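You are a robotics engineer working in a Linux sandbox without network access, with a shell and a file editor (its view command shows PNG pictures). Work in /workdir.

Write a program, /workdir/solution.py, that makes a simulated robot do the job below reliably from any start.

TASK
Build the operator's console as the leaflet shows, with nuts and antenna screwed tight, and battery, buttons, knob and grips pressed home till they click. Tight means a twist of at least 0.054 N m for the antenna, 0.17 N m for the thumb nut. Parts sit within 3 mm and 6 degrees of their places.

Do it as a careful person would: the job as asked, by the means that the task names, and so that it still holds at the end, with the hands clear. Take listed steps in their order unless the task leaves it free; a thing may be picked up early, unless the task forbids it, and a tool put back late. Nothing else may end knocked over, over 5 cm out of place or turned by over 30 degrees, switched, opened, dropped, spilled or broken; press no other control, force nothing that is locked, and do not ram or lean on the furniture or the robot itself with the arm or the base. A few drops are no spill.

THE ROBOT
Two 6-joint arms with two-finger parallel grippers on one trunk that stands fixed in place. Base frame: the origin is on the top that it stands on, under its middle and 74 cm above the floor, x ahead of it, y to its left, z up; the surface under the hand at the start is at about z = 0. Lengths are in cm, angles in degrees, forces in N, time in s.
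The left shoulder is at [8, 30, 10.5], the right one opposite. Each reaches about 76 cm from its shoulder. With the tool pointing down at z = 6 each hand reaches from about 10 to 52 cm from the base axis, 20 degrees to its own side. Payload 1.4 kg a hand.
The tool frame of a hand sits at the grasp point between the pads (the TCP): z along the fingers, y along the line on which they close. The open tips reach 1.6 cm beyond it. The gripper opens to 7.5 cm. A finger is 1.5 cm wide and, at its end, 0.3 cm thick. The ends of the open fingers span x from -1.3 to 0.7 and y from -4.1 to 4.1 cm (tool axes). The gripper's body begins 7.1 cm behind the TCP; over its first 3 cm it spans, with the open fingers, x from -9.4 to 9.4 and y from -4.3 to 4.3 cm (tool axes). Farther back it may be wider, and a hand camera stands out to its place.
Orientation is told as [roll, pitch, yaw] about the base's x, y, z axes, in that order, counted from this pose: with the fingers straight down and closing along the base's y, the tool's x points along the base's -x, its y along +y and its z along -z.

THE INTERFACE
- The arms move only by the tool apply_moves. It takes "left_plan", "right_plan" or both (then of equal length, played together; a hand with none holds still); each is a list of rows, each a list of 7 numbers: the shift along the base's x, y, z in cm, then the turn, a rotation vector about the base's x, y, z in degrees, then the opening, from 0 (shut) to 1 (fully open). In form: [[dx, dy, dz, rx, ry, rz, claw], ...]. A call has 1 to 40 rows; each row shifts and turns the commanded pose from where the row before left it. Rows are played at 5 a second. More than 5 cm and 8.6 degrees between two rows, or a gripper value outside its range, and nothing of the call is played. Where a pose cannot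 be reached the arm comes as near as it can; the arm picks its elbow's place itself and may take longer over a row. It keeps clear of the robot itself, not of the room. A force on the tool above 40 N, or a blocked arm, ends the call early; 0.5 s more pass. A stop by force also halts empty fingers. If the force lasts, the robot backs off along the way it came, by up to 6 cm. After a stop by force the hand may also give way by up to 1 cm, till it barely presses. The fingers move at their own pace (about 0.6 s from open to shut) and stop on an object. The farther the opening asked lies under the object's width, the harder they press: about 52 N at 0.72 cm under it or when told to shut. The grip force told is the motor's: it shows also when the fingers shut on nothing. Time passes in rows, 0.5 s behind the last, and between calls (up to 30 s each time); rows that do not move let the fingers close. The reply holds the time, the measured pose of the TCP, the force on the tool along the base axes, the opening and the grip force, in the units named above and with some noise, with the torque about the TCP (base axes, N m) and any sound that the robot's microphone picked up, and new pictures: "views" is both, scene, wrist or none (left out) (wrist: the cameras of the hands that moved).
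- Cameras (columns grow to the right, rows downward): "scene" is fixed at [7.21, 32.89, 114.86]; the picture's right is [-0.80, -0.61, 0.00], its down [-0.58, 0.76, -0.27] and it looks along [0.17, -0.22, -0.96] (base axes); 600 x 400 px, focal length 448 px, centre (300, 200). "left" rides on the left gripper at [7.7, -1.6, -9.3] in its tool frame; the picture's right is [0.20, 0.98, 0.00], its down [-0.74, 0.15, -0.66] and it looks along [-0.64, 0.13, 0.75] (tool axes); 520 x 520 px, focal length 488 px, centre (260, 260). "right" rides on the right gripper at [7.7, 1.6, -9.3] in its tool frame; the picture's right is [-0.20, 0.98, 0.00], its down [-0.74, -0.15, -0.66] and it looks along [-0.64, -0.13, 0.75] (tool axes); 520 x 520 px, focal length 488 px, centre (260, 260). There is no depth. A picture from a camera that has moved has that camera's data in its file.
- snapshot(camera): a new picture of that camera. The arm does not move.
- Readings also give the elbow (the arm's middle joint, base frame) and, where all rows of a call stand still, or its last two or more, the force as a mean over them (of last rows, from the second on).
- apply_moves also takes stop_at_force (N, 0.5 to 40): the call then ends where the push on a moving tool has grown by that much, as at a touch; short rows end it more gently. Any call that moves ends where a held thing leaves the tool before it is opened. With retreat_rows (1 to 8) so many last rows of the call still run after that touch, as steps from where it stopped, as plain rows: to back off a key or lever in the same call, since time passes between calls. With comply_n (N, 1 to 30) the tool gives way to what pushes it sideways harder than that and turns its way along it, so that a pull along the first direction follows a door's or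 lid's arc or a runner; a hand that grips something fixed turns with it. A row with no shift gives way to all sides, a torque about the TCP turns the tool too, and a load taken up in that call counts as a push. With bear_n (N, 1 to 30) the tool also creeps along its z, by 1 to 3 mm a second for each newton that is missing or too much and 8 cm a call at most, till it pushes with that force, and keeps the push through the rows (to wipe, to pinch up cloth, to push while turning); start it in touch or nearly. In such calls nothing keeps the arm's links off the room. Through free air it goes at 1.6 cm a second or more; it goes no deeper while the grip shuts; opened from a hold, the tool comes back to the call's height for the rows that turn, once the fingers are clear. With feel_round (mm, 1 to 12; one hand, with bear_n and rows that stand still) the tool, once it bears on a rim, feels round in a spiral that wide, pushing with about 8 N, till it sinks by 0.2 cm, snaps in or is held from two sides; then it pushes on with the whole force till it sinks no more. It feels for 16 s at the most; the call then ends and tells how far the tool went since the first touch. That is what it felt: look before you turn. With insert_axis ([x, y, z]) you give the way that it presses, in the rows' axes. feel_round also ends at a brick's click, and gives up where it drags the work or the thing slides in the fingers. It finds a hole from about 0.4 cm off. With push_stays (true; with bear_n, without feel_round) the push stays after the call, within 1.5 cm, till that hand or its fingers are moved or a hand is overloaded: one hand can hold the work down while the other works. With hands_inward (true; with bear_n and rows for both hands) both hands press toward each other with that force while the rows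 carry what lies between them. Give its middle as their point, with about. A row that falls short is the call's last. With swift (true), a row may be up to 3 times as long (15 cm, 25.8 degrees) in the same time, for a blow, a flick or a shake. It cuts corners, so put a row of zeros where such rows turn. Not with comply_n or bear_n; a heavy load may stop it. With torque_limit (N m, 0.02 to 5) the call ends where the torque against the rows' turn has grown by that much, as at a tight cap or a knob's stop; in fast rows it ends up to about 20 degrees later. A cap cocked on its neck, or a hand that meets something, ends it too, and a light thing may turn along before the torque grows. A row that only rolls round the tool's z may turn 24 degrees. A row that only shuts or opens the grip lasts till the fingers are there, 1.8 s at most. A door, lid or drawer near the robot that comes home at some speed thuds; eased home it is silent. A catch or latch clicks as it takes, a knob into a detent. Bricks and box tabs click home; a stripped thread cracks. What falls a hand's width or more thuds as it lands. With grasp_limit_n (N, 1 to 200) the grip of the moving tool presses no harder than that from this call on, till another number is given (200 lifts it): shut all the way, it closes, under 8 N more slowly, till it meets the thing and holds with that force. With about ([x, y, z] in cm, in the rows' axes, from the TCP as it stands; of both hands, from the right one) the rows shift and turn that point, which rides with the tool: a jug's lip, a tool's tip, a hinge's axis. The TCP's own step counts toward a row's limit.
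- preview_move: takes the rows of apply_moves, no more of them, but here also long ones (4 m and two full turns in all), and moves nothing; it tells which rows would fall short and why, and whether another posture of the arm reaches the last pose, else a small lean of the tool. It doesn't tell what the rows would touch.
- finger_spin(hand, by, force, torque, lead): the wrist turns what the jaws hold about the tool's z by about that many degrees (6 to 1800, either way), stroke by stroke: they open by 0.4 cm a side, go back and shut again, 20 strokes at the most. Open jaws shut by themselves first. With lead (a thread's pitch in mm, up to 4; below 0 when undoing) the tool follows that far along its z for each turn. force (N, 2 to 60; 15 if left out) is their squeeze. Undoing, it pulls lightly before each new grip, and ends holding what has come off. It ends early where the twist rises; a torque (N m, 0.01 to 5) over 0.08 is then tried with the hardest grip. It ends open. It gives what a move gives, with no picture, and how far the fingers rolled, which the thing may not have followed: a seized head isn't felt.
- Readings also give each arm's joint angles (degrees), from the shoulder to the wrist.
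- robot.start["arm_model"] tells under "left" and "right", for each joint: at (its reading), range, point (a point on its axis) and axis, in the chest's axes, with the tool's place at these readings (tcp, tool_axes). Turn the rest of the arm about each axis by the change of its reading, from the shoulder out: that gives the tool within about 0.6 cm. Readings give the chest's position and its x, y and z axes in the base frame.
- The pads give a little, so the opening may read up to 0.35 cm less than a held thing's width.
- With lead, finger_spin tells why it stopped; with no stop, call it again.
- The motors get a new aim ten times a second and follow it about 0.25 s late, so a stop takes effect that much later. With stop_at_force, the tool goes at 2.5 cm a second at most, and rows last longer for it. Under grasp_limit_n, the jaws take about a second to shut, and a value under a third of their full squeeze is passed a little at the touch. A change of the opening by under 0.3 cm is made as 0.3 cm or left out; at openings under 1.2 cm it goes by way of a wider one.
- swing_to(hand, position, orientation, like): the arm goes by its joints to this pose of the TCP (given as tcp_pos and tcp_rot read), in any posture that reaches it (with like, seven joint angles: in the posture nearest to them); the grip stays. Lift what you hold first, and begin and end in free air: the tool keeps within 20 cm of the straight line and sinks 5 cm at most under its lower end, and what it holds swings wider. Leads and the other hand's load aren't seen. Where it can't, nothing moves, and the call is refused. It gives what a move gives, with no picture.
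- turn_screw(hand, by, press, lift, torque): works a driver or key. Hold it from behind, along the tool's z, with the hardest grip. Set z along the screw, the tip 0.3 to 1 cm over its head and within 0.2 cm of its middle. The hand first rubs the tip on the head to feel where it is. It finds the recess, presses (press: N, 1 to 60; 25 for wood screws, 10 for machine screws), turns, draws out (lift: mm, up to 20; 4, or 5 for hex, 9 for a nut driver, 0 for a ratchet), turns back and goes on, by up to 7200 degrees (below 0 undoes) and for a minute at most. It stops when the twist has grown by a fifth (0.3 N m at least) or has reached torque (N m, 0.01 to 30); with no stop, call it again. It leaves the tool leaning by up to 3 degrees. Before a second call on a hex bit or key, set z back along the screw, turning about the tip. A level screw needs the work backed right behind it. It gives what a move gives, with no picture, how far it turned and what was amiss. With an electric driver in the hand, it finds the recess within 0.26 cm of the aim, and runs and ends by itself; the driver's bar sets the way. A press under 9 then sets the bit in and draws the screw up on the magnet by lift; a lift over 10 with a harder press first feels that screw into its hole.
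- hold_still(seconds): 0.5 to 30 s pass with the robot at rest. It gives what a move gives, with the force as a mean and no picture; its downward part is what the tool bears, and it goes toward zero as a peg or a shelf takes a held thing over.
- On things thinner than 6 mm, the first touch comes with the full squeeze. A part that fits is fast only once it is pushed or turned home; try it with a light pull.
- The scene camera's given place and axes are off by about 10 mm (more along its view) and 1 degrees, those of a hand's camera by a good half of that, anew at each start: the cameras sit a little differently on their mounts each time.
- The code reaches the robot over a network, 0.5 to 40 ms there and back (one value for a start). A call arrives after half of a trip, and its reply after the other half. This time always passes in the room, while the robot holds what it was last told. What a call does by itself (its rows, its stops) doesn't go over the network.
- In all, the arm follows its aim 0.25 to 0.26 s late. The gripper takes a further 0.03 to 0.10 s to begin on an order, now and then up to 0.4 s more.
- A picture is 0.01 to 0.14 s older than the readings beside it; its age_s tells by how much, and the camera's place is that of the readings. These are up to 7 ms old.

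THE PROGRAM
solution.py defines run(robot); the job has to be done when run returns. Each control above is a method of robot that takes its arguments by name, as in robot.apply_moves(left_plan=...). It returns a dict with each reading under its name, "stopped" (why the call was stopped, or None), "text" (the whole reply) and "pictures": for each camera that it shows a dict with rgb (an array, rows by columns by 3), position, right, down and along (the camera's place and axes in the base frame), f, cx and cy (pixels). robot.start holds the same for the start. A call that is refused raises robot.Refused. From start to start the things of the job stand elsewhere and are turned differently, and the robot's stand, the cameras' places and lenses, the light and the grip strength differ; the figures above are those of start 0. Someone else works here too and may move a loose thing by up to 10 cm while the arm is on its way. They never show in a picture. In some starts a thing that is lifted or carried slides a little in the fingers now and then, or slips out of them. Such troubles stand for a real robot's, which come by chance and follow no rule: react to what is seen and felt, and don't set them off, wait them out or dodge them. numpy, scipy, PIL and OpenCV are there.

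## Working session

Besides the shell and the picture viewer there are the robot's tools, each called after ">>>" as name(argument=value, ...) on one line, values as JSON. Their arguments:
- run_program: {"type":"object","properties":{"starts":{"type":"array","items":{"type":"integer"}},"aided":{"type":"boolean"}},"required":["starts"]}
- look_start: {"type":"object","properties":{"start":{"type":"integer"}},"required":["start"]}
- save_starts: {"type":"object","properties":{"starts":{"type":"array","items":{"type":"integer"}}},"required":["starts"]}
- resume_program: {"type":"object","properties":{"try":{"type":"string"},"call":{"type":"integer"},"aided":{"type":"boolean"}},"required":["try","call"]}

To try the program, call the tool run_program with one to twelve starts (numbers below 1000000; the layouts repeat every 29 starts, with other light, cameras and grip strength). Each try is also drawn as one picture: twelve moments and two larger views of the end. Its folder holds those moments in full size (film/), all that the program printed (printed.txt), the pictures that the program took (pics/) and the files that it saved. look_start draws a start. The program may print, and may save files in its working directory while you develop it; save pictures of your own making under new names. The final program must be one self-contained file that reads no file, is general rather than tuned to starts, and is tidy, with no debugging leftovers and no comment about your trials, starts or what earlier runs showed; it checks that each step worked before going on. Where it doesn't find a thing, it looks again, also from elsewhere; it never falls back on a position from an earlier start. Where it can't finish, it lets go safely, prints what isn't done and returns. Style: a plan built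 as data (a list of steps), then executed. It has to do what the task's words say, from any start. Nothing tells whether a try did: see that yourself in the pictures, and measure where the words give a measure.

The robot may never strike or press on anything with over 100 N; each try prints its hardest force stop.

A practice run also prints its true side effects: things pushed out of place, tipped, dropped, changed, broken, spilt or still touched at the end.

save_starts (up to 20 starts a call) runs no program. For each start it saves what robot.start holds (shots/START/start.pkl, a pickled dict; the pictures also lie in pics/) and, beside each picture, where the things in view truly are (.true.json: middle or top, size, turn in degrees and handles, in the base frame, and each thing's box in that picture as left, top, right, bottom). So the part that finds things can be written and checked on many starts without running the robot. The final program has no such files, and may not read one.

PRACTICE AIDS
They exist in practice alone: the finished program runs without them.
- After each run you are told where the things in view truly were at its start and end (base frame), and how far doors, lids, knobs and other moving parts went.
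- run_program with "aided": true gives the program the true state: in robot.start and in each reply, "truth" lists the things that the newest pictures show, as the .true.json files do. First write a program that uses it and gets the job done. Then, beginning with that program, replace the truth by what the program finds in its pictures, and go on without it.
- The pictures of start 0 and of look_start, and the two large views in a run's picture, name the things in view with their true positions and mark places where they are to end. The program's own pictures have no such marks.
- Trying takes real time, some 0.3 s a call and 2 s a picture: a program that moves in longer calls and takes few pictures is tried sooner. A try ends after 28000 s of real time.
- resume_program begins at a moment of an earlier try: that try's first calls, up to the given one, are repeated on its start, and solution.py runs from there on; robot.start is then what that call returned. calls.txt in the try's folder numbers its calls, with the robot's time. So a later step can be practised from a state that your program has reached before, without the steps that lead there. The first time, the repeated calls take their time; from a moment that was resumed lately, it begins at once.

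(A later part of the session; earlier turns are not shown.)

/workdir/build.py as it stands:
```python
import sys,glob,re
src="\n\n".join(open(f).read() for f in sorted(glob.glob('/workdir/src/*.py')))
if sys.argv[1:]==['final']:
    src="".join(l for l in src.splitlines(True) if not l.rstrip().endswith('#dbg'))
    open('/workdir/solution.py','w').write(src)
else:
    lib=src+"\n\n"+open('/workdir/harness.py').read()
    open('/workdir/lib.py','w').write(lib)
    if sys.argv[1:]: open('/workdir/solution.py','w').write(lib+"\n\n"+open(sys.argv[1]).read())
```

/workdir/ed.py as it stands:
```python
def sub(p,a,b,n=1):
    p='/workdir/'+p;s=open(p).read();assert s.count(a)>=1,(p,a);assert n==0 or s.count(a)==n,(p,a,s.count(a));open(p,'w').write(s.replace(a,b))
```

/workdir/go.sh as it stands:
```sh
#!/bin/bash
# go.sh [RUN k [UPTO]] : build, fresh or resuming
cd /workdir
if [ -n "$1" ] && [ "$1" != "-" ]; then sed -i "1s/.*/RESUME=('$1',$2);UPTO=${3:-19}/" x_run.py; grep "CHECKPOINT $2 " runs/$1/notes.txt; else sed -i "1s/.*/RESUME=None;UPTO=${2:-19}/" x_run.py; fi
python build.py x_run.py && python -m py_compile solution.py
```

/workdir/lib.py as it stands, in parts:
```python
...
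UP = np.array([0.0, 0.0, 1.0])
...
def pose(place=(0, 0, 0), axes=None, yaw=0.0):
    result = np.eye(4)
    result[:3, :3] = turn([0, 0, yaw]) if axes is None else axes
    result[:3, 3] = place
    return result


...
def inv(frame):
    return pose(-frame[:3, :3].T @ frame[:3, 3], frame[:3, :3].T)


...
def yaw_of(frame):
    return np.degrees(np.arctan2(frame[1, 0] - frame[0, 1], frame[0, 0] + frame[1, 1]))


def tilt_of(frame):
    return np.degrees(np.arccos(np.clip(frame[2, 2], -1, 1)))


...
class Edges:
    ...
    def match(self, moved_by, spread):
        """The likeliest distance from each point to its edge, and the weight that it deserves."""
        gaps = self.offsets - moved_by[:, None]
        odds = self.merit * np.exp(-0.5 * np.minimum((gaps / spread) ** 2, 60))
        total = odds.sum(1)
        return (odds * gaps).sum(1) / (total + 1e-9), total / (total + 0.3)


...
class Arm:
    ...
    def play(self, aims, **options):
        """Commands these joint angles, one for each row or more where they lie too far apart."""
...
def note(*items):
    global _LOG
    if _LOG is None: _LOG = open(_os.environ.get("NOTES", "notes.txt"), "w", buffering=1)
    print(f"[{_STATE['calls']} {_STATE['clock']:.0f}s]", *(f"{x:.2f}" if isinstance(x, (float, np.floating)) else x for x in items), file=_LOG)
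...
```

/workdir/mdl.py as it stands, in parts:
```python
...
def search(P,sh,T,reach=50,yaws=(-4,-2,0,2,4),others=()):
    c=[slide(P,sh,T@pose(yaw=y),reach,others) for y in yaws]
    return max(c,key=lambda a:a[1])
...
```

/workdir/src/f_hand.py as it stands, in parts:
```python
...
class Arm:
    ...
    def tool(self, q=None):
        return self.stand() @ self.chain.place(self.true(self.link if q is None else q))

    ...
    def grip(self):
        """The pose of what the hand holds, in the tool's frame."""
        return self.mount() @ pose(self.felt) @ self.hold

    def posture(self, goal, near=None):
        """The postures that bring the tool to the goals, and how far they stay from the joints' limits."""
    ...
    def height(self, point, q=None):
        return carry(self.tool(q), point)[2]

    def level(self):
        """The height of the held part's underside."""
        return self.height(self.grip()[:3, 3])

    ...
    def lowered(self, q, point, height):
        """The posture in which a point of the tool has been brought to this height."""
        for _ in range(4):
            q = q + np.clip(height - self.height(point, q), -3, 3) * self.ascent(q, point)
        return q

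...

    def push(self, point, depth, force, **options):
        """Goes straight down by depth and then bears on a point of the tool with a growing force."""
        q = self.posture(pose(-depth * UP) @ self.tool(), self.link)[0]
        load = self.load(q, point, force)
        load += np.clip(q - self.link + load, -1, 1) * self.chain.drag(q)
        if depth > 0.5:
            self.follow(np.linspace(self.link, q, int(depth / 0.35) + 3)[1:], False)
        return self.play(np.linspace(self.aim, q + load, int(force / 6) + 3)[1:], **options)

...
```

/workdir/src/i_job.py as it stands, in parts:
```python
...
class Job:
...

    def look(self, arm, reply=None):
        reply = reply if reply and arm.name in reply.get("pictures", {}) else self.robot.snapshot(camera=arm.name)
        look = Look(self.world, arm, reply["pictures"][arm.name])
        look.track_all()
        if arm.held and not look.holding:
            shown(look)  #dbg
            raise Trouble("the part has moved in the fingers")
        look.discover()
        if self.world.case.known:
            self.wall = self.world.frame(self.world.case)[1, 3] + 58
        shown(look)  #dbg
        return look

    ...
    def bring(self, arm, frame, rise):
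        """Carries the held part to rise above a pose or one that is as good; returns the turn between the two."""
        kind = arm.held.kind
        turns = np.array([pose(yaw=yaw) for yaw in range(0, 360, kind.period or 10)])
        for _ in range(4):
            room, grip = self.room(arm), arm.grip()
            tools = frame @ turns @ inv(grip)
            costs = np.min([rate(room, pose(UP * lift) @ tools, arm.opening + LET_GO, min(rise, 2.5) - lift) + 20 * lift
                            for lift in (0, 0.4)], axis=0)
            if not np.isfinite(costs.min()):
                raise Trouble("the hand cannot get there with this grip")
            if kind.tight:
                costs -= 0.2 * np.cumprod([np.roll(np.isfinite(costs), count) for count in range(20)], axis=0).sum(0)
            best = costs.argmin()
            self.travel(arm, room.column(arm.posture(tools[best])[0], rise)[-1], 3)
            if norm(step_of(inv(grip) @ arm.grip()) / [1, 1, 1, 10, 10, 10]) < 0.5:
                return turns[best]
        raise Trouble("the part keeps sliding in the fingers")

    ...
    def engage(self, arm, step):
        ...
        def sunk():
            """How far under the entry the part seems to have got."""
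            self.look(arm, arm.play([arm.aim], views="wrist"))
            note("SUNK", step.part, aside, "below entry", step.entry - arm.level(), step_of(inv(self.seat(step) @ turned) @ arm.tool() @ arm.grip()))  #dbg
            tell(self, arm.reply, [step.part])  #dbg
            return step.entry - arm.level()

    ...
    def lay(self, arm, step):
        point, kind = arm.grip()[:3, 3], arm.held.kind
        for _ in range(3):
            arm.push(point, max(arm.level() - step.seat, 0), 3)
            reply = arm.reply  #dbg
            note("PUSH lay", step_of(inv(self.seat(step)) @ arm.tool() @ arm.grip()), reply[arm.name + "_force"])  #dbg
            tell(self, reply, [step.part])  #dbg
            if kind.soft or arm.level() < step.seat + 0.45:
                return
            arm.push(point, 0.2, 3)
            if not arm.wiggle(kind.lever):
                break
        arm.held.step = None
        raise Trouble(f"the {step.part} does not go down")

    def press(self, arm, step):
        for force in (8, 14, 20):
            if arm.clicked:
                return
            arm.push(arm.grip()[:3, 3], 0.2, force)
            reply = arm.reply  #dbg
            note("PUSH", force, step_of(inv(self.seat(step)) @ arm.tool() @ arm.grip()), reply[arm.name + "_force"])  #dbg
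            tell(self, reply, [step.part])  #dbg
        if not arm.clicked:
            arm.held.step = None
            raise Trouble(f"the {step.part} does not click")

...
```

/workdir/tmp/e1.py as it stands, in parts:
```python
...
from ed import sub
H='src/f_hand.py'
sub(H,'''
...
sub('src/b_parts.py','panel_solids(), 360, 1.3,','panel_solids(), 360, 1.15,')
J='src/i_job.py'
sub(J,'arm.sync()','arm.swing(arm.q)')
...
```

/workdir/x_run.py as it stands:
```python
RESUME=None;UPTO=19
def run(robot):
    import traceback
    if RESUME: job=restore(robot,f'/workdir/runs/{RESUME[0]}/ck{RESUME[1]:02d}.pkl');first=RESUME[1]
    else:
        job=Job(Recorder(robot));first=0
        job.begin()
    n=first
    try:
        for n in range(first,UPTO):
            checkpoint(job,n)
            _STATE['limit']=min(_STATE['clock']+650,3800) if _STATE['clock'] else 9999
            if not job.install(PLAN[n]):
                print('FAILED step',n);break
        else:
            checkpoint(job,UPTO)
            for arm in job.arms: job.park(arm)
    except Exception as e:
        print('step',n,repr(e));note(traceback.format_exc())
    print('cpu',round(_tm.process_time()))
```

```bash
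cd /workdir; grep -n -A24 "def home_in" backup/src_06/i_job.py | cut -c1-150; grep -n "self.bring" backup/src_06/i_job.py; for b in 030 035; do cat runs/${b}_*/notes.txt | grep -E "^\[[0-9]+ [0-9]+s\] SUNK" | python -c "
import sys,re,numpy as np,collections
d=collections.defaultdict(list)
for l in sys.stdin:
    m=re.search(r'SUNK ([a-z ]+?) [\[\-0-9].*below entry \S+ \[(.*)\]',l)
    v=np.array(m.group(2).split(),float); d[m.group(1).split()[-1]].append(np.hypot(*v[3:5]))
print({k:(round(np.median(v),1),round(max(v),1)) for k,v in d.items()})
"; done
```

```text
115:    def home_in(self, arm, target, point, gap, tolerance, lever=0.0):
116-        """Hovers gap above the pose target(), so that lowering the shoulder alone lands a point of the tool there."""
117-        look = None
118-        for count in range(7):
119-            goal = target()
120-            height = carry(goal, point)[2]
121-            miss = norm(arm.miss(goal, point, lever))
122-            tilt = tilt_of(goal @ inv(arm.tool(arm.lowered(arm.link, point, height))))
123-            astray = miss > (0.5 if lever else 0.75) or tilt > 3 + 0.5 * count
124-            note("  home", miss * 10, "over", arm.height(point) - height, "tilt", tilt)  #dbg
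125-            if look and not astray and miss < 1.3 * tolerance and arm.height(point) > height + 0.15:
126-                break
127-            if astray:
128-                hover = arm.lowered(arm.posture(goal, arm.link)[0], point, height + gap)
129-                arm.move(self.room(arm).column(hover, arm.height(point) - height - gap)[::-1], 0.3)
130-            if not -0.25 < arm.height(point) - height - gap < 0.45:
131-                arm.sink(point, height + gap)
132-            if look:
133-                with suppress(Unreachable):
134-                    arm.trim(goal, point, lever, tolerance)
135-            look = self.look(arm)
136-        return look
137-
138-    def pick(self, thing, grip):
139-        arm, world, kind = grip.arm, self.world, thing.kind
197:        frame = frame @ self.bring(arm, frame, 2.5)
235:        turned = self.bring(arm, self.seat(step), max(step.entry + 1.8, step.gate + 2.4) - step.seat)
{'module': (np.float64(1.1), np.float64(2.3)), 'battery': (np.float64(1.1), np.float64(2.2)), 'board': (np.float64(1.3), np.float64(3.0)), 'panel': (np.float64(1.4), np.float64(4.2)), 'nut': (np.float64(0.6), np.float64(4.2)), 'antenna': (np.float64(0.6), np.float64(7.6)), 'button': (np.float64(0.8), np.float64(4.4)), 'knob': (np.float64(0.5), np.float64(4.3)), 'boot': (np.float64(1.9), np.float64(6.2)), 'grip': (np.float64(2.2), np.float64(3.8))}
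{'module': (np.float64(1.4), np.float64(2.8)), 'battery': (np.float64(2.9), np.float64(3.5)), 'board': (np.float64(1.0), np.float64(2.5)), 'panel': (np.float64(1.8), np.float64(1.9)), 'nut': (np.float64(0.4), np.float64(2.6)), 'antenna': (np.float64(0.9), np.float64(3.8)), 'button': (np.float64(1.4), np.float64(4.1)), 'knob': (np.float64(1.0), np.float64(4.0)), 'boot': (np.float64(1.8), np.float64(5.6)), 'grip': (np.float64(1.4), np.float64(4.6))}
```

```bash
cd /workdir; python - <<'E'
from ed import sub
sub('src/i_job.py','''            tilt = tilt_of(goal @ inv(arm.tool(arm.lowered(arm.link, point, height))))
            astray = miss > (0.5 if lever else 0.75) or tilt > 3 + 0.5 * count
''','''            tilt = tilt_of(goal @ inv(arm.tool(arm.lowered(arm.link, point, height))))
            astray = miss > (0.5 if lever else 0.75) or tilt > (1.5 if arm.height(point) > height + gap + 0.6 else 3 + 0.5 * count)
''')
sub('src/i_job.py','''        for force in (8, 14, 20):
            if arm.clicked:
                return
            arm.push(arm.grip()[:3, 3], 0.2, force)''','''        for force in (8, 14, 17, 20):
            if arm.clicked:
                return
            arm.push(0.2, force, upright=force > 14)''')
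sub('src/i_job.py','''        point, kind = arm.grip()[:3, 3], arm.held.kind
        for _ in range(3):
            arm.push(point, max(arm.level() - step.seat, 0), 3)''','''        kind = arm.held.kind
        for _ in range(3):
            arm.push(max(arm.level() - step.seat, 0), 3)''')
sub('src/i_job.py','''            arm.push(point, 0.2, 3)''','''            arm.push(0.2, 3)''')
sub('src/f_hand.py','''    def push(self, point, depth, force, **options):
        """Goes straight down by depth and then bears on a point of the tool with a growing force."""
        q = self.posture(pose(-depth * UP) @ self.tool(), self.link)[0]
        load = self.load(q, point, force)''','''    def push(self, depth, force, upright=False):
        """Takes the held part straight down by depth, setting it upright if asked, and bears on it ever harder."""
        part = pose(-depth * UP) @ self.tool() @ self.grip()
        q = self.posture((pose(part[:3, 3], yaw=yaw_of(part)) if upright else part) @ inv(self.grip()), self.link)[0]
        load = self.load(q, self.grip()[:3, 3], force)''')
sub('src/f_hand.py','''int(force / 6) + 3)[1:], **options)''','''int(force / 6) + 3)[1:])''')
E
grep -n "\.push(" src/*.py; awk -F'[][ ]' '$2>=1000 && $2<=1150' runs/035_start15/notes.txt | grep -E "PLAN|GRIP|TROUBLE|held|LOOK|NO VIEW|CHECK|DONE|FOUND|SUNK|TRUTH" | grep -v "held 4" | cut -c1-150 | head -70
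```

```text
src/i_job.py:282:            arm.push(max(arm.level() - step.seat, 0), 3)
src/i_job.py:288:            arm.push(0.2, 3)
src/i_job.py:298:            arm.push(0.2, force, upright=force > 14)
[1000 1591s]   held 1 edges 0.36 like 0.35 surprise 0.37 [ 0.02 -0.01 -0.04 -0.03 -0.56 -0.01]
[1000 1591s] LOOK right [27.99 11.63  6.98] seen ['face panel', 'green button', 'yellow button', 'circuit board']
[1000 1591s] SUNK blue button 0.55 below entry 0.23 [ 0.07  0.55  0.47 -0.04 -0.33  0.33]
[1000 1591s] TRUTH blue button [27.6 12.1  6. ] 19.00 tilt 0 foot [5.3, 6.7]
[1002 1593s]   held 1 edges 0.34 like 0.41 surprise 0.28 [ 0.02 -0.01 -0.03 -0.03 -0.82  0.02]
[1002 1593s] LOOK right [27.99 11.67  7.52] seen ['face panel', 'green button', 'yellow button', 'circuit board']
[1007 1600s]   held 1 edges 0.40 like 0.39 surprise 0.49 [ 0.03 -0.02 -0.05 -0.09 -0.25  0.  ]
[1007 1600s] LOOK right [27.69 11.4   7.56] seen ['face panel', 'yellow button', 'green button', 'circuit board']
[1012 1606s]   held 1 edges 0.41 like 0.39 surprise 0.35 [ 0.03 -0.02 -0.05  0.06 -0.01  0.01]
[1012 1606s] LOOK right [27.6  11.24  7.55] seen ['face panel', 'yellow button', 'green button', 'thumb nut', 'circuit board']
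[1014 1610s]   held 1 edges 0.19 like 0.32 surprise 0.23 [-0.   -0.01 -0.01  0.07 -0.19 -0.  ]
[1014 1610s] LOOK right [27.59 11.22  6.38] seen ['face panel', 'green button', 'yellow button', 'circuit board']
[1014 1610s] TROUBLE the part has moved in the fingers
[1016 1620s]   held 1 edges 0.80 like 0.33 surprise 0.56 [ 0.05 -0.02 -0.08 -0.15  0.3  -0.  ]
[1016 1620s] LOOK right [18.96  1.77  3.96] seen ['face panel']
[1021 1627s] LOOK right [18.8   1.57  8.44] seen ['face panel', 'blue button']
[1022 1629s] LOOK right [18.82  1.58 15.  ] seen ['face panel', 'blue button']
[1025 1637s] PLAN blue button 3.47 left [18.79  1.62] lean [-0. -0.] None 1.80
[1026 1645s] LOOK left [18.81  1.57  8.53] seen ['blue button', 'face panel']
[1028 1647s] LOOK left [18.73  1.5   2.59] seen ['blue button']
[1032 1652s] LOOK left [18.84  1.46  2.58] seen ['blue button']
[1034 1655s] LOOK left [18.77  1.66  1.89] seen ['blue button']
[1036 1656s] GRIP blue button left opening 1.64 pad in part [-0.08 -0.02  0.93] off [ 0.07  0.04  0.07 -0.12  0.27 44.99]
[1036 1656s] LOOK left [18.8   1.62  1.93] seen ['blue button']
[1037 1659s]   held 1 edges 0.31 like 0.30 surprise 0.95 [-0.07 -0.01  0.11 -0.1   0.84 -0.01]
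[1037 1659s] LOOK left [27.76 11.23  9.3 ] seen ['face panel', 'yellow button', 'thumb nut']
[1039 1661s]   held 1 edges 0.45 like 0.24 surprise 0.94 [-0.    0.02 -0.02  0.21  1.45 -0.  ]
[1039 1661s] LOOK left [28.11 11.08  7.74] seen ['face panel', 'yellow button', 'thumb nut']
[1041 1664s]   held 1 edges 0.42 like 0.20 surprise 1.21 [-0.02  0.02 -0.01  0.16  1.95  0.01]
[1041 1664s] LOOK left [28.09 11.15  7.06] seen ['face panel', 'yellow button', 'thumb nut', 'circuit board']
[1041 1664s] SUNK blue button 0.55 below entry 0.17 [-0.11  0.57  0.53 -0.09  0.26 -0.13]
[1041 1664s] TRUTH blue button [27.8 11.6  6. ] -97.00 tilt 0 foot [5.3, 6.7]
[1043 1666s]   held 1 edges 0.41 like 0.25 surprise 1.57 [-0.04  0.01  0.03  0.13  2.23 -0.01]
[1043 1666s] LOOK left [28.13 11.14  7.65] seen ['face panel', 'yellow button', 'thumb nut', 'circuit board']
[1045 1668s]   held 1 edges 0.35 like 0.24 surprise 0.93 [-0.05 -0.01  0.06  0.42  1.16 -0.04]
[1045 1668s] LOOK left [27.57 11.29  7.58] seen ['face panel', 'yellow button', 'thumb nut']
[1047 1671s]   held 1 edges 0.27 like 0.14 surprise 1.11 [-0.05 -0.02  0.05  0.44  0.92  0.01]
[1047 1671s] LOOK left [27.48 11.34  6.44] seen ['face panel', 'yellow button', 'thumb nut']
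[1047 1671s] SUNK blue button 0 below entry 0.68 [-0.   -0.08  0.02 -2.68 -0.18 -0.12]
[1047 1671s] TRUTH blue button [27.2 11.7  5.4] -97.00 tilt 2 foot [4.6, 6.1]
[1048 1672s] TRUTH blue button [27.2 11.7  5.3] -97.00 tilt 2 foot [4.5, 6.0]
[1051 1677s] LOOK left [27.56 11.39 12.71] seen ['face panel', 'yellow button', 'thumb nut', 'stop button']
[1051 1677s] TRUTH blue button [27.2 11.7  5.3] -97.00 tilt 0 foot [4.6, 6.0]
[1051 1677s] DONE blue button
[1051 1677s] CHECKPOINT 12 call 1051
[1081 1683s] PLAN white button 10.46 left [16.74 32.52] lean [-0. -0.] None 1.80
[1082 1687s] LOOK left [17.89 35.02  8.4 ] seen ['ball grip']
[1082 1687s] TROUBLE the white button is not where it was
[1083 1690s] LOOK left [18.88 37.8  15.04] seen ['ball grip', 'dust boot']
[1083 1690s] NO VIEW [16.74 32.52  0.  ]
[1084 1693s] LOOK left [30.82 10.33 21.82] seen ['face panel', 'thumb nut', 'green button', 'thumb nut', 'yellow button', 'blue button', 'joystick mod
[1085 1696s] LOOK left [ 9.82  9.86 21.9 ] seen ['face panel', 'case']
[1086 1700s] LOOK left [41.8  13.12 20.8 ] seen ['face panel', 'ball grip', 'thumb nut']
[1087 1702s] LOOK left [45.64 27.54 21.78] seen ['face panel']
[1088 1704s]  FOUND white button [ 32.9   30.22 -16.63] False
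[1088 1704s] LOOK left [31.54 26.67 21.91] seen ['face panel', 'thumb nut', 'blue button', 'yellow button', 'green button', 'circuit board', 'joystick
[1088 1704s] PLAN white button 3.56 left [32.91 30.22] lean [-0. -0.] None 1.80
[1089 1708s] LOOK left [33.04 30.41  8.45] seen ['face panel', 'dust boot', 'white button']
[1091 1710s] LOOK left [32.95 30.37  2.52] seen ['face panel', 'white button', 'dust boot']
[1093 1712s] LOOK left [33.07 30.24  2.49] seen ['face panel', 'thumb nut', 'white button']
[1094 1714s] LOOK left [32.91 30.22  1.89] seen ['face panel', 'white button']
[1096 1715s] GRIP white button left opening 1.66 pad in part [-0.06 -0.02  0.94] off [ -0.01   0.06   0.06  -0.08   0.26 119.53]
[1096 1715s] LOOK left [32.93 30.21  1.94] seen ['white button']
[1097 1723s]   held 1 edges 0.47 like 0.30 surprise 2.90 [ 0.02 -0.02 -0.01  0.88  0.06 -0.04]
[1097 1723s] LOOK left [27.24  8.76  8.76] seen ['face panel', 'blue button', 'thumb nut', 'circuit board']
[1099 1725s]   held 1 edges 0.58 like 0.27 surprise 2.95 [ 0.01 -0.02 -0.02  0.8   0.93 -0.03]
[1099 1725s] LOOK left [27.93  8.37  7.96] seen ['face panel', 'blue button', 'thumb nut']
[1101 1728s]   held 1 edges 0.59 like 0.23 surprise 3.17 [ 0.02 -0.01 -0.05  0.76  1.56 -0.05]
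[1101 1728s] LOOK left [28.01  8.43  7.17] seen ['face panel', 'blue button', 'thumb nut']
[1101 1728s] SUNK white button 0.55 below entry 0.06 [-0.04  0.6   0.64  0.09  0.12 -0.25]
```

```bash
cd /workdir; cat src/e_world.py
```

```text
# ----------------------------------------------------------------------------------------------
# The world: one Kalman filter holds the errors of both arms and the places of all things
# ----------------------------------------------------------------------------------------------

OFFSETS, SLACK, MOUNT, STAND = (np.arange(6) + 6 * part for part in range(4))
ARM_DOUBT = np.r_[[2, 2, 2, 2.5, 2.5, 3], [0.08, 0.04, 0.05, 0.08, 0.08, 0.1],
                  [0.45, 0.45, 0.8, 0.5, 0.5, 0.5], [0.25, 0.25, 0.5, 0.5, 0.8, 0.1]]
FLAT = [0, 1, 5]


class Thing:
    """Its place is x, y and yaw on the table or, once fitted, in the case; rest is its pose on that place."""

    def __init__(self, kind, slots):
        self.kind, self.slots = kind, slots
        self.rest, self.parent, self.step, self.known = np.eye(4), None, None, False
        self.failures = []


class World:
    def __init__(self):
        kinds = [kind for kind in KINDS.values() for _ in range(kind.count)]
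        first = 2 * len(ARM_DOUBT)
        self.things = [Thing(kind, first + 3 * number + np.arange(3)) for number, kind in enumerate(kinds)]
        self.case, self.hints = self.things[0], []
        self.cov = np.diag(np.r_[ARM_DOUBT, ARM_DOUBT, np.ones(3 * len(kinds))] ** 2)
        self.state = np.zeros(len(self.cov))

    def forget(self, slots, values, spreads):
        self.cov[slots, :] = self.cov[:, slots] = 0
        self.state[slots], self.cov[slots, slots] = values, np.square(spreads)

    def loosen(self, slots, spreads):
        self.cov[slots, slots] += np.square(spreads)

    def put(self, thing, place, spreads=(3, 3, 20), rest=None, parent=None):
        thing.rest, thing.parent, thing.known = np.eye(4) if rest is None else rest, parent, True
        thing.failures = []
        self.forget(thing.slots, place, spreads)

    def lose(self, thing, near):
        """A thing is not where it was thought to be; the search for it will begin near that place."""
        thing.known, thing.parent, thing.step = False, None, None
        self.hints.append((2.0, thing.kind.name, near))

    def ground(self, thing):
        x, y, yaw = self.state[thing.slots]
        return (self.ground(thing.parent) if thing.parent else np.eye(4)) @ pose([x, y, 0], yaw=yaw)

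    def frame(self, thing):
        return self.ground(thing) @ thing.rest

    def loose(self, name):
        return [thing for thing in self.things if thing.kind.name == name and thing.known and not thing.parent]

    def slopes(self, arm, frame, thing=None):
        """How the pose of a frame, as the arm's camera sees it, changes with each entry of the state."""
        slopes = np.zeros((6, len(self.state)))
        _, pivots, axes = arm.chain.links(arm.true(arm.link))
        local = inv(frame) @ arm.stand()
        axes = axes @ local[:3, :3].T
        joints = np.c_[np.radians(np.cross(carry(local, pivots), axes)), axes].T
        slopes[:, arm.slots] = -np.c_[joints, joints, transfer(frame, arm.camera()), transfer(frame, arm.stand())]
        while thing:
            about = self.ground(thing) @ pose(yaw=-self.state[thing.slots[2]])
            slopes[:, thing.slots] = transfer(frame, about)[:, FLAT]
            thing = thing.parent
        return slopes

    def learn(self, slopes, doubt, step, gained):
        """Takes in a fit that began with this doubt and moved its pose by step."""
        link = self.cov @ slopes.T
        self.state += link @ np.linalg.solve(doubt, step)
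        self.cov -= link @ np.linalg.solve(np.eye(6) + gained @ doubt, gained) @ link.T
        self.cov = (self.cov + self.cov.T) / 2


def model_doubt(shape, frame):
    """What a fit cannot tell, because a shape is never quite the thing: mostly its distance and its tilt."""
    ray = carry(inv(frame), [0, 0, 0]) - shape.middle
    doubt = np.diag(np.r_[[0.012] * 3, [0.06 + 1.5 / shape.size] * 3] ** 2)
    doubt[:3, :3] += np.outer(ray, ray) * (0.002 + 0.025 / shape.size) ** 2
    return doubt


class Match:
    """A shape fitted to a picture, from a guess with the given doubt."""

    def __init__(self, picture, shape, guess, doubt, others, start=None):
        self.doubt = doubt + model_doubt(shape, guess)
        ray = carry(guess, shape.middle) @ guess[:3, :3]
        blur = picture.focal / max(norm(ray), 8) * np.sqrt(np.linalg.eigvalsh(doubt[:3, :3])[-1])
        deep = 3 * np.sqrt(unit(ray) @ doubt[:3, :3] @ unit(ray))
        starts = [guess] if start is None else []
        if start is not None or blur > 2.5:
            starts.insert(0, slide(picture, shape, *((guess, 3 * blur) if start is None else (start, 10)), deep, others)[0])
        fits = []
        for start in starts:
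            if not fits or fits[0][1] < 0.65:
                fits.append(fit(picture, shape, guess, self.doubt, others, start))
        self.frame, self.edges, self.gained = max(fits, key=lambda result: result[1])
        self.step = step_of(inv(guess) @ self.frame)
        self.surprise = float(self.step @ np.linalg.solve(self.doubt, self.step))
        self.sight = Sight(picture, shape, self.frame, others)
        self.merit = self.edges * self.sight.likeness * np.exp(-self.surprise / 60)
        self.good = self.edges > 0.5 and self.sight.likeness > 0.15 and self.surprise < 30

    def convinces(self, kind):
        """Whether the fit is good enough for a thing that was not expected there."""
        if not self.good or self.merit < 0.38 or self.sight.likeness < 0.4:
            return False
        if kind.shape.size > 10:
            return self.sight.area > (10000 if kind.period else 3000)
        return self.edges > 0.58 and self.sight.share > 0.7 and self.sight.alone > 0.4


class Look:
    """Brings the world up to date with one picture of a hand's camera."""

    def __init__(self, world, arm, data):
        self.world, self.arm, self.seen, self.holding = world, arm, {}, False
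        self.picture = picture = Picture(data, arm.gains)
        picture.up = arm.camera()[2, :3]
        world.forget(arm.slots[SLACK], 0, ARM_DOUBT[SLACK])
        world.loosen(arm.slots[OFFSETS], [0.02] * 6)
        world.loosen(world.case.slots, [0.02, 0.02, 0.05])
        hand = fingers(arm.opening)
        if not arm.mounted:
            self.find_fingers(hand)
        picture.hand = [(hand, inv(arm.mount()))]
        if arm.held:
            self.holding = self.follow_held()
            picture.hand.append((arm.held.kind.pinched(arm.opening), arm.hold))

    def body(self, thing):
        shape = thing.kind.pinched(self.arm.opening) if thing is self.arm.pinching else thing.kind.shape
        return shape, inv(self.arm.camera()) @ self.world.frame(thing)

    def around(self, shape, frame, things):
        """Those of the things that overlap a shape in the picture."""
        box = self.picture.frames(shape, frame)
        bodies = [self.body(thing) for thing in things if thing.known and box]
        boxes = [self.picture.frames(*body) for body in bodies]
        return [body for body, other in zip(bodies, boxes)
                if other and (other[0] < box[1] + 10).all() and (other[1] > box[0] - 10).all()]

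    def scene(self, thing):
        body = self.body(thing)
        return *body, self.around(*body, [other for other in self.world.things if other is not thing])

    def find_fingers(self, hand):
        """Where the fingers appear tells how the camera sits on the hand."""
        slopes = np.zeros((6, len(self.world.state)))
        slopes[:, self.arm.slots[MOUNT]] = -transfer(np.eye(4), self.arm.mount())
        match = Match(self.picture, hand, inv(self.arm.mount()), slopes @ self.world.cov @ slopes.T, [])
        note("fingers", self.arm.name, match.edges, match.surprise, match.step)  #dbg
        if match.edges > 0.62 and match.surprise < 30:
            self.world.learn(slopes, match.doubt, match.step, match.gained)
            self.arm.mounted = True

    def follow_held(self):
        """Checks that the part is still in the fingers, and takes note where it has slid in them."""
        arm = self.arm
        shape = arm.held.kind.pinched(arm.opening)
        others = self.around(shape, arm.hold, self.world.things)
        about = transfer(arm.grip(), pose(PAD))
        match = None
        for scale in (1, 4):
            doubt = about @ np.diag((scale * np.array([0.03, 0.02, 0.08, 0.3, 2.0, 0.3])) ** 2) @ about.T
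            wider = Match(self.picture, shape, arm.hold, doubt, others)
            note("  held", scale, "edges", wider.edges, "like", wider.sight.likeness, "surprise", wider.surprise, wider.step)  #dbg
            if not match or (wider.edges > match.edges + 0.12 and wider.surprise < 30):
                match = wider
            if match.edges > 0.75:
                break
        corners = [self.picture.project(carry(frame, shape.corners)) for frame in (arm.hold, match.frame)]
        drift = np.linalg.norm(corners[0] - corners[1], axis=1)[self.picture.inside(corners[0])].mean()
        if match.edges > 0.5 and drift > 2.2:
            note("SLID", shape.size, drift, match.step)  #dbg
            arm.hold = match.frame
        return match.edges > 0.2 and arm.opening > 0.5

    def track(self, thing, shift=0.0, start=None):
        """Fits a known thing where it should be, or within shift of that; forgets it where it has gone."""
        world = self.world
        shape, frame, others = self.scene(thing)
        sight, mark = Sight(self.picture, shape, frame, others), thing.parent and shape.size > 8
        least = 0 if mark else 0.3 if shift else 0.5
        if sight.area < 200 or (sight.share < least and sight.area < 5000) or norm(frame[:3, 3]) > 65:
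            return False
        slopes = world.slopes(self.arm, world.frame(thing), thing)
        slots = np.r_[(world.case if mark else thing).slots, self.arm.slots[SLACK]]
        spreads = np.r_[shift, shift, min(10, 60 / shape.size) * shift, [min(shift, 0.5)] * 6]
        leeway = np.c_[slopes[:, slots] * spreads, np.diag([0.5, 0.5, 0.5, 3, 3, 3]) * thing.kind.vague]
        match = Match(self.picture, shape, frame, slopes @ world.cov @ slopes.T + leeway @ leeway.T, others, start)
        match.good |= thing is self.arm.pinching and match.edges > 0.55 and match.surprise < 50
        note("  track", thing.kind.name, shift, "edges", match.edges, "like", match.sight.likeness, "surprise", match.surprise, "share", sight.share, "bare", sight.bare, match.step[:3], match.good)  #dbg
        if match.good:
            world.loosen(slots, spreads)
            world.learn(slopes, match.doubt, match.step, match.gained)
            self.seen[thing] = match
        elif not shift and (not thing.parent or mark and match.edges > 0.5):
            return self.track(thing, 0.3 if mark else 0.7)
        elif sight.bare > 0.6 and not thing.parent and thing is not world.case:
            thing.known = False
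        return match.good

    def gauge(self, thing):
        """Fits a part that may not be down on its seat."""
        shape, frame, others = self.scene(thing)
        slopes = self.world.slopes(self.arm, self.world.frame(thing), thing)
        doubt = slopes @ self.world.cov @ slopes.T + np.diag(np.square([0, 0, 0.3, 2, 2, 0]))
        match = Match(self.picture, shape, frame, doubt, others)
        note("GAUGE", thing.kind.name, "edges", match.edges, "like", match.sight.likeness, "surprise", match.surprise, "share", match.sight.share, match.step)  #dbg
        return match

    def track_all(self):
        """Tracks what is in view, first the parts of the console that show most."""
        things = [thing for thing in self.world.things if thing.known and self.picture.frames(*self.body(thing))]
        for thing in sorted(things, key=lambda one: -Sight(self.picture, *self.scene(one)).area * (not one.kind.vague)):
            self.track(thing)

    def on_table(self, pixels, height):
        camera = self.arm.camera()
        rays = self.picture.rays(pixels) @ camera[:3, :3].T
        return camera[:3, 3] + rays * (height - camera[2, 3]) / np.minimum(rays[..., 2:], -0.05)

    def height_doubt(self):
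        slopes = self.world.slopes(self.arm, pose(self.on_table(self.picture.centre, 0)))[2]
        return np.sqrt(slopes @ self.world.cov @ slopes)

    def place_of(self, frame, rest):
        """The place on the table that a pose in the camera's frame stands for."""
        ground = frame @ inv(rest)
        return [*self.on_table(self.picture.project(ground[:3, 3]), 0)[:2], yaw_of(self.arm.camera() @ ground)]

    def blobs(self):
        """The patches that are neither table nor anything seen, largest first, each with its outline."""
        picture = self.picture
        taken = picture.cover([*picture.hand, *(self.body(thing) for thing in self.seen)])
        taken = cv2.dilate(taken, np.ones((9, 9), np.uint8)) > 0
        mask = cv2.morphologyEx((~picture.bare & ~taken).astype(np.uint8), cv2.MORPH_OPEN, np.ones((3, 3), np.uint8))
        free = cv2.erode((~taken).astype(np.uint8), np.ones((5, 5), np.uint8), borderValue=0) > 0
        count, labels, stats, _ = cv2.connectedComponentsWithStats(mask)
        for number in sorted(range(1, count), key=lambda number: -stats[number, 4]):
            if stats[number, 4] > 120:
                blob = (labels == number).astype(np.uint8)
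                outline = max(cv2.findContours(blob, cv2.RETR_EXTERNAL, cv2.CHAIN_APPROX_NONE)[0], key=len)[:, 0]
                yield np.argwhere(blob)[:, ::-1], outline, free[outline[:, 1], outline[:, 0]]

    def guesses(self, kind, pixels, outline, free):
        """The poses, in the camera's frame, in which a thing of this kind could have made the patch."""
        shape, whole, deep = kind.shape, free.mean() > 0.9, 2.5 * self.height_doubt()
        chords = np.roll(self.on_table(outline, 1), -8, 0) - self.on_table(outline, 1)
        square = np.degrees(np.angle(((chords[:, 0] + 1j * chords[:, 1]) ** 4)[free & np.roll(free, -8)].sum())) / 4
        for rest in [np.eye(4)]:
            middle = carry(rest, shape.middle)
            spot = self.on_table(pixels.mean(0), 0.7 * middle[2])
            yaws = square + np.arange(0, kind.period or 1, 90)
            for yaw in np.r_[yaws - 22, yaws, yaws + 22] if kind.period and shape.size < 16 else yaws:
                frame = inv(self.arm.camera()) @ pose([*spot[:2], 0], yaw=yaw) @ pose([*-middle[:2], 0]) @ rest
                area = Sight(self.picture, shape, frame).area
                if (0.3 if whole else 0.2) * area < len(pixels) < 2.2 * area:
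                    reach = shape.size * (0.18 if whole else 0.32) * self.picture.focal / norm(frame[:3, 3])
                    yield *slide(self.picture, shape, frame, reach, deep), rest

    def identify(self, kind, pixels, outline, free):
        """The best fits of a kind to a patch, or to what the patch has of its colours, each with its rest."""
        every = len(pixels) // 1500 + 1
        colours = self.picture.smooth[pixels[::every, 1], pixels[::every, 0]]
        similar = np.repeat(likeness(colours[:, None], 0.85 * kind.palette).max(1) > 0.4, every)[:len(pixels)]
        pixels = pixels if similar.mean() > 0.55 else pixels[similar]
        if len(pixels) < 120:
            return
        for frame, _, rest in sorted(self.guesses(kind, pixels, outline, free), key=lambda guess: -guess[1])[:3]:
            x, y, yaw = self.place_of(frame, rest)
            ground = pose([x, y, 0], yaw=yaw)
            slopes = self.world.slopes(self.arm, ground @ rest)
            leeway = transfer(ground @ rest, ground)[:, FLAT] * [0.5, 0.5, min(12, 80 / kind.shape.size)]
            doubt = slopes @ self.world.cov @ slopes.T + leeway @ leeway.T
            frame = inv(self.arm.camera()) @ ground @ rest
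            yield Match(self.picture, kind.shape, frame, doubt, self.around(kind.shape, frame, self.seen), frame), rest

    def discover(self):
        """Finds out what the patches are that nothing accounts for."""
        tried = set()
        while blob := next((blob for blob in self.blobs() if len(blob[0]) not in tried), None):
            tried.add(len(blob[0]))
            if norm(self.on_table(blob[0].mean(0), 0) - self.arm.camera()[:3, 3]) < 60:
                self.explain(blob)

    def explain(self, blob):
        world, found = self.world, []
        for kind in KINDS.values():
            missing = [thing for thing in world.things if thing.kind is kind and thing not in self.seen
                       and not thing.parent and thing is not self.arm.held]
            if missing:
                found += [(match, rest, missing) for match, rest in self.identify(kind, *blob)]
        note(" blob", len(blob[0]), self.on_table(blob[0].mean(0), 0)[:2], [(e[2][0].kind.name, f'{e[0].merit:.2f} {e[0].edges:.2f} {e[0].sight.share:.2f}') for e in sorted(found, key=lambda e: -e[0].merit)[:3]])  #dbg
        match, rest, missing = max(found, key=lambda entry: entry[0].merit, default=(None, None, None))
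        if not match:
            return
        kind, place = missing[0].kind, self.place_of(match.frame, rest)
        rival = max((entry[0].merit for entry in found if entry[2][0].kind is not kind), default=0)
        askew = kind.name == "leaflet" and abs(wrap(place[2] + 90)) > 30
        if match.convinces(kind) and match.merit > 1.25 * rival and not askew:
            thing = min(missing, key=lambda one: norm(world.state[one.slots[:2]] - place[:2]) if one.known else 3)
            note(" FOUND", thing.kind.name, np.array(place), thing.known and world.state[thing.slots])  #dbg
            world.put(thing, place, (10, 10, 60), rest)
            self.track(thing, start=match.frame)
        elif match.merit > 0.15:
            world.hints.append((match.merit, kind.name, place))
```

```bash
cd /workdir; python - <<'E'
from ed import sub
sub('src/i_job.py','''    def look(self, arm, reply=None):
''','''    def look(self, arm, reply=None, touching=False):
''')
sub('src/i_job.py','''        if arm.held and not look.holding:''','''        if arm.held and (arm.opening < 0.5 or not (look.holding or touching)):''')
sub('src/e_world.py','''        return match.edges > 0.2 and arm.opening > 0.5''','''        return match.edges > 0.15''')
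sub('src/i_job.py','''self.look(arm, arm.play([arm.aim], views="wrist"))
            note("SUNK"''','''self.look(arm, arm.play([arm.aim], views="wrist"), True)
            note("SUNK"''')
sub('src/i_job.py','''            astray = miss > (0.5 if lever else 0.75) or tilt > (1.5 if arm.height(point) > height + gap + 0.6 else 3 + 0.5 * count)
''','''            far = arm.height(point) > height + gap + 0.6
            astray = miss > (0.5 if lever else 0.75) or tilt > (1.5 if far else 3 + 0.5 * count)
''')
E
for r in runs/035_*; do python wg.py $(basename $r) | cut -c1-160 | head -60 | grep -E "wiggle|W" | head -8; done; cat wg.py | head -30; grep -h "held 1" runs/035_*/notes.txt runs/030_*/notes.txt | awk '{print int($6*20)/20}' | sort -n | uniq -c | head -8
```

```text
[75 172s]    wiggle 10 [-0.53 -0.13 -0.03]
[56 134s]    wiggle 9 [-0.54  0.25  0.  ]
[249 365s]    wiggle 0 [0.64 0.39 0.07]
import sys,re
out=[];w=None
for l in open(f'/workdir/runs/{sys.argv[1]}/notes.txt'):
    if 'wiggle' in l: w=l;continue
    if re.search('CASE|SUNK|PUSH|TROUBLE|DRIFT|Error',l):
        if w: print(w.rstrip());w=None
        print(l.rstrip().replace('below entry','')[:110])
      2 0.15
      2 0.2
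      5 0.25
     11 0.3
     12 0.35
     29 0.4
     40 0.45
    105 0.5
```

```bash
cd /workdir; for s in 13 14 15; do grep -E "CHECKPOINT" runs/035_start$s/notes.txt | awk '{gsub(/s\]/,"",$2); printf "%d ", $2-p; p=$2} END{print ""}'; done;  for s in 13 14 15; do grep -E "SUNK" runs/035_start$s/notes.txt | awk '{printf "%s:%s ", substr($4,1,4), $(NF>0?0:0)=="" ? "" : ""}' | tr -d ':' ; echo; done; grep -h STROKE runs/035_*/notes.txt | awk '$6>0.1' | cut -c1-80
```

```text
84 57 50 42 340 40 42 302 320 181 49 46 53 44 100 46 52 52 49 73 
71 30 89 35 73 65 46 319 314 216 63 35 39 41 34 31 46 53 48 56 
72 76 60 43 43 97 54 318 383 309 49 52 121 65 49 64 51 65 43 54 
joys joys radi batt batt batt batt batt batt circ face thum thum thum thum ante ante gree gree yell yell blue blue whit whit stop stop dial dial dust dust dust dust ball ball ball ball 
joys joys joys radi batt batt circ face thum thum thum thum ante ante gree gree yell yell blue blue whit whit stop stop dial dial dust dust dust dust ball ball ball ball 
joys joys joys radi batt circ circ face thum thum thum thum ante ante gree gree yell yell blue blue blue whit whit stop stop dial dial dust dust dust dust ball ball ball ball 
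[552 954s] STROKE 96.00 4.36 0.29
[744 1273s] STROKE 108.00 4.38 0.29
[863 1453s] STROKE 162.00 4.45 0.23
[410 724s] STROKE 72.00 4.36 0.33
[600 1038s] STROKE 144.00 4.38 0.29
[737 1254s] STROKE 168.00 4.47 0.19
[482 759s] STROKE 90.00 4.40 0.32
[707 1142s] STROKE 174.00 4.35 0.35
[919 1451s] STROKE 30.00 4.54 0.24
```

```bash
cd /workdir; for x in "13 60 82" "14 40 62" "15 240 256"; do set -- $x; awk -F'[][ ]' -v a=$2 -v b=$3 '$2>=a && $2<=b' runs/035_start$1/notes.txt | grep -E "SUNK|TRUTH|wiggle|PUSH|home|GRIP" | cut -c1-130; echo; done
```

```text
[62 141s] TRUTH joystick module [27.5 11.   4.3] -90.00 tilt 0 foot [0.7, 7.9]
[64 152s]   home 7.25 over 6.31 tilt 7.45
[67 156s]   home 2.42 over 0.32 tilt 0.31
[71 160s]   home 0.56 over 0.50 tilt 0.44
[74 164s] GRIP joystick module left opening 3.30 pad in part [-0.05  0.1   2.03] off [ 0.02 -0.05 -0.2  -0.15 -0.58  0.3 ]
[75 169s]   home 5.13 over 1.37 tilt 2.63
[78 172s]   home 1.76 over 0.21 tilt 0.08

[41 101s] TRUTH joystick module [27.5 26.   4.3] -90.00 tilt 0 foot [0.7, 7.9]
[45 110s]   home 22.66 over 6.51 tilt 29.03
[47 113s]   home 1.26 over 0.58 tilt 0.52
[49 115s]   home 0.46 over 0.48 tilt 0.21
[52 117s] GRIP joystick module left opening 3.30 pad in part [-0.02 -0.06  1.85] off [-0.05 -0.02 -0.   -0.1  -0.26  0.43]
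[53 122s]   home 4.70 over 1.53 tilt 3.24
[55 124s]   home 0.89 over 0.51 tilt 0.46
[60 131s]   home 0.81 over 0.41 tilt 0.58
[62 132s]   home 0.59 over 0.43 tilt 0.59

[243 353s]   home 0.66 over 0.51 tilt 0.70
[246 357s]   home 0.34 over 0.72 tilt 0.71
[248 361s] SUNK circuit board 0 below entry -0.01 [-0.21  0.13  0.91  0.61 -0.21 -0.14]
[248 361s] TRUTH circuit board [31.6 13.2  4.2] -90.00 tilt 0 foot [2.1, 6.2]
[249 365s]    wiggle 0 [0.64 0.39 0.07]
[251 367s]   home 6.97 over 0.45 tilt 1.20
[254 370s]   home 0.95 over 0.38 tilt 0.32
```

```bash
cd /workdir; for s in 14 15; do grep -E "SUNK (joy|circ)|TRUTH (joy|circ)|wiggle" runs/035_start$s/notes.txt | cut -c1-130; echo; done
```

```text
[37 96s] SUNK joystick module 0 below entry 0.91 [-0.02  0.07 -0.11 -1.34  0.53 -0.37]
[37 96s] TRUTH joystick module [27.5 25.9  4.3] -91.00 tilt 1 foot [0.7, 8.0]
[38 97s] TRUTH joystick module [27.5 25.9  4.3] -91.00 tilt 1 foot [0.7, 8.0]
[41 101s] TRUTH joystick module [27.5 26.   4.3] -90.00 tilt 0 foot [0.7, 7.9]
[64 136s] SUNK joystick module 0 below entry 0.20 [ 0.02  0.13  0.6   0.89 -0.15 -0.18]
[64 136s] TRUTH joystick module [27.5 26.   4.3] -90.00 tilt 0 foot [0.7, 7.9]
[64 136s] TRUTH joystick module [27.3 10.   5.1] -91.00 tilt 1 foot [1.4, 8.7]
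[65 139s]    wiggle 0 [-0.12 -0.12 -0.04]
[66 142s]    wiggle 1 [-0.22 -0.08 -0.06]
[67 146s]    wiggle 2 [-0.19 -0.1  -0.02]
[68 149s]    wiggle 3 [-0.25 -0.05 -0.04]
[69 152s]    wiggle 4 [-0.24 -0.07 -0.03]
[70 156s]    wiggle 5 [-0.27 -0.09 -0.03]
[71 159s]    wiggle 6 [-0.37 -0.08 -0.03]
[72 162s]    wiggle 7 [-0.43 -0.09 -0.02]
[73 166s]    wiggle 8 [-0.45 -0.08 -0.01]
[74 169s]    wiggle 9 [-0.48 -0.12 -0.02]
[75 172s]    wiggle 10 [-0.53 -0.13 -0.03]
[86 185s] SUNK joystick module 0 below entry 0.78 [ 0.03  0.    0.02  1.04 -0.84  0.01]
[86 185s] TRUTH joystick module [27.5 26.   4.3] -90.00 tilt 0 foot [0.7, 7.9]
[86 185s] TRUTH joystick module [27.5 10.   4.3] -91.00 tilt 1 foot [0.7, 8.0]
[87 186s] TRUTH joystick module [27.5 26.   4.3] -90.00 tilt 0 foot [0.7, 7.9]
[87 186s] TRUTH joystick module [27.5 10.   4.3] -91.00 tilt 1 foot [0.7, 8.0]
[90 190s] TRUTH joystick module [27.5 26.   4.3] -90.00 tilt 0 foot [0.7, 7.9]
[90 190s] TRUTH joystick module [27.5 10.   4.3] -90.00 tilt 0 foot [0.7, 7.9]
[188 357s] SUNK circuit board 0 below entry 0.73 [ 0.01 -0.02  0.17 -1.04  0.56 -0.11]
[188 357s] TRUTH circuit board [31.5 17.9  3.4] -90.00 tilt 1 foot [1.2, 5.6]
[189 358s] TRUTH circuit board [31.5 17.9  3.4] -90.00 tilt 1 foot [1.2, 5.6]
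[192 363s] TRUTH circuit board [31.5 18.   3.3] -90.00 tilt 0 foot [1.2, 5.3]

[46 100s] SUNK joystick module 0 below entry 0.30 [-0.12  0.04  0.5   0.47  1.53  0.15]
[46 100s] TRUTH joystick module [27.3 21.   5. ] 0.00 tilt 2 foot [1.4, 8.7]
[47 104s]    wiggle 0 [-0.03  0.02 -0.02]
[48 107s]    wiggle 1 [-0.12  0.05 -0.03]
[49 110s]    wiggle 2 [-0.13  0.05 -0.03]
[50 114s]    wiggle 3 [-0.19  0.1  -0.02]
[51 117s]    wiggle 4 [-0.23  0.11 -0.02]
[52 120s]    wiggle 5 [-0.26  0.13 -0.03]
[53 124s]    wiggle 6 [-0.33  0.16 -0.02]
[54 127s]    wiggle 7 [-0.37  0.2  -0.02]
[55 130s]    wiggle 8 [-0.44  0.19 -0.03]
[56 134s]    wiggle 9 [-0.54  0.25  0.  ]
[64 143s] SUNK joystick module 0 below entry 0.75 [-0.    0.04  0.05  0.42  1.51 -0.03]
[64 143s] TRUTH joystick module [27.6 21.   4.4] 0.00 tilt 2 foot [0.7, 8.0]
[65 144s] TRUTH joystick module [27.6 21.   4.4] 0.00 tilt 2 foot [0.7, 8.0]
[68 148s] TRUTH joystick module [27.5 21.   4.3] 0.00 tilt 0 foot [0.7, 7.9]
[156 203s] SUNK joystick module 0 below entry 0.86 [-0.01 -0.02 -0.06 -0.66  0.84  0.06]
[156 203s] TRUTH joystick module [27.5  5.   4.4] 0.00 tilt 1 foot [0.8, 8.0]
[156 203s] TRUTH joystick module [27.5 21.   4.3] 0.00 tilt 0 foot [0.7, 7.9]
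[157 204s] TRUTH joystick module [27.5  5.   4.4] 0.00 tilt 1 foot [0.8, 8.0]
[157 204s] TRUTH joystick module [27.5 21.   4.3] 0.00 tilt 0 foot [0.7, 7.9]
[160 208s] TRUTH joystick module [27.5  5.   4.3] 0.00 tilt 0 foot [0.7, 7.9]
[160 208s] TRUTH joystick module [27.5 21.   4.3] 0.00 tilt 0 foot [0.7, 7.9]
[248 361s] SUNK circuit board 0 below entry -0.01 [-0.21  0.13  0.91  0.61 -0.21 -0.14]
[248 361s] TRUTH circuit board [31.6 13.2  4.2] -90.00 tilt 0 foot [2.1, 6.2]
[249 365s]    wiggle 0 [0.64 0.39 0.07]
[264 384s] SUNK circuit board 0 below entry 0.91 [ 0.05  0.06 -0.01 -0.53 -0.55 -0.04]
[264 384s] TRUTH circuit board [31.5 13.   3.3] -90.00 tilt 0 foot [1.2, 5.4]
[265 386s] TRUTH circuit board [31.5 13.   3.3] -90.00 tilt 0 foot [1.2, 5.4]
[268 391s] TRUTH circuit board [31.5 13.   3.3] -90.00 tilt 0 foot [1.2, 5.3]
```

```bash
cd /workdir; for r in runs/029_* runs/030_*; do echo -n "$(basename $r):$(grep -c DONE $r/notes.txt) "; done; echo; rm -rf backup/src_07; cp -r src backup/src_07; ./go.sh - 19
```

```text
029_start1:5 029_start10:19 029_start11:16 029_start12:19 029_start2:17 029_start3:1 029_start4:19 029_start5:19 029_start6:5 029_start7:10 029_start8:19 029_start9:18 030_start1:9 030_start11:7 030_start16:18 030_start17:19 030_start2:19 030_start22:1 030_start23:19 030_start25:5 030_start3:5 030_start6:19 030_start7:10 030_start9:19 
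```

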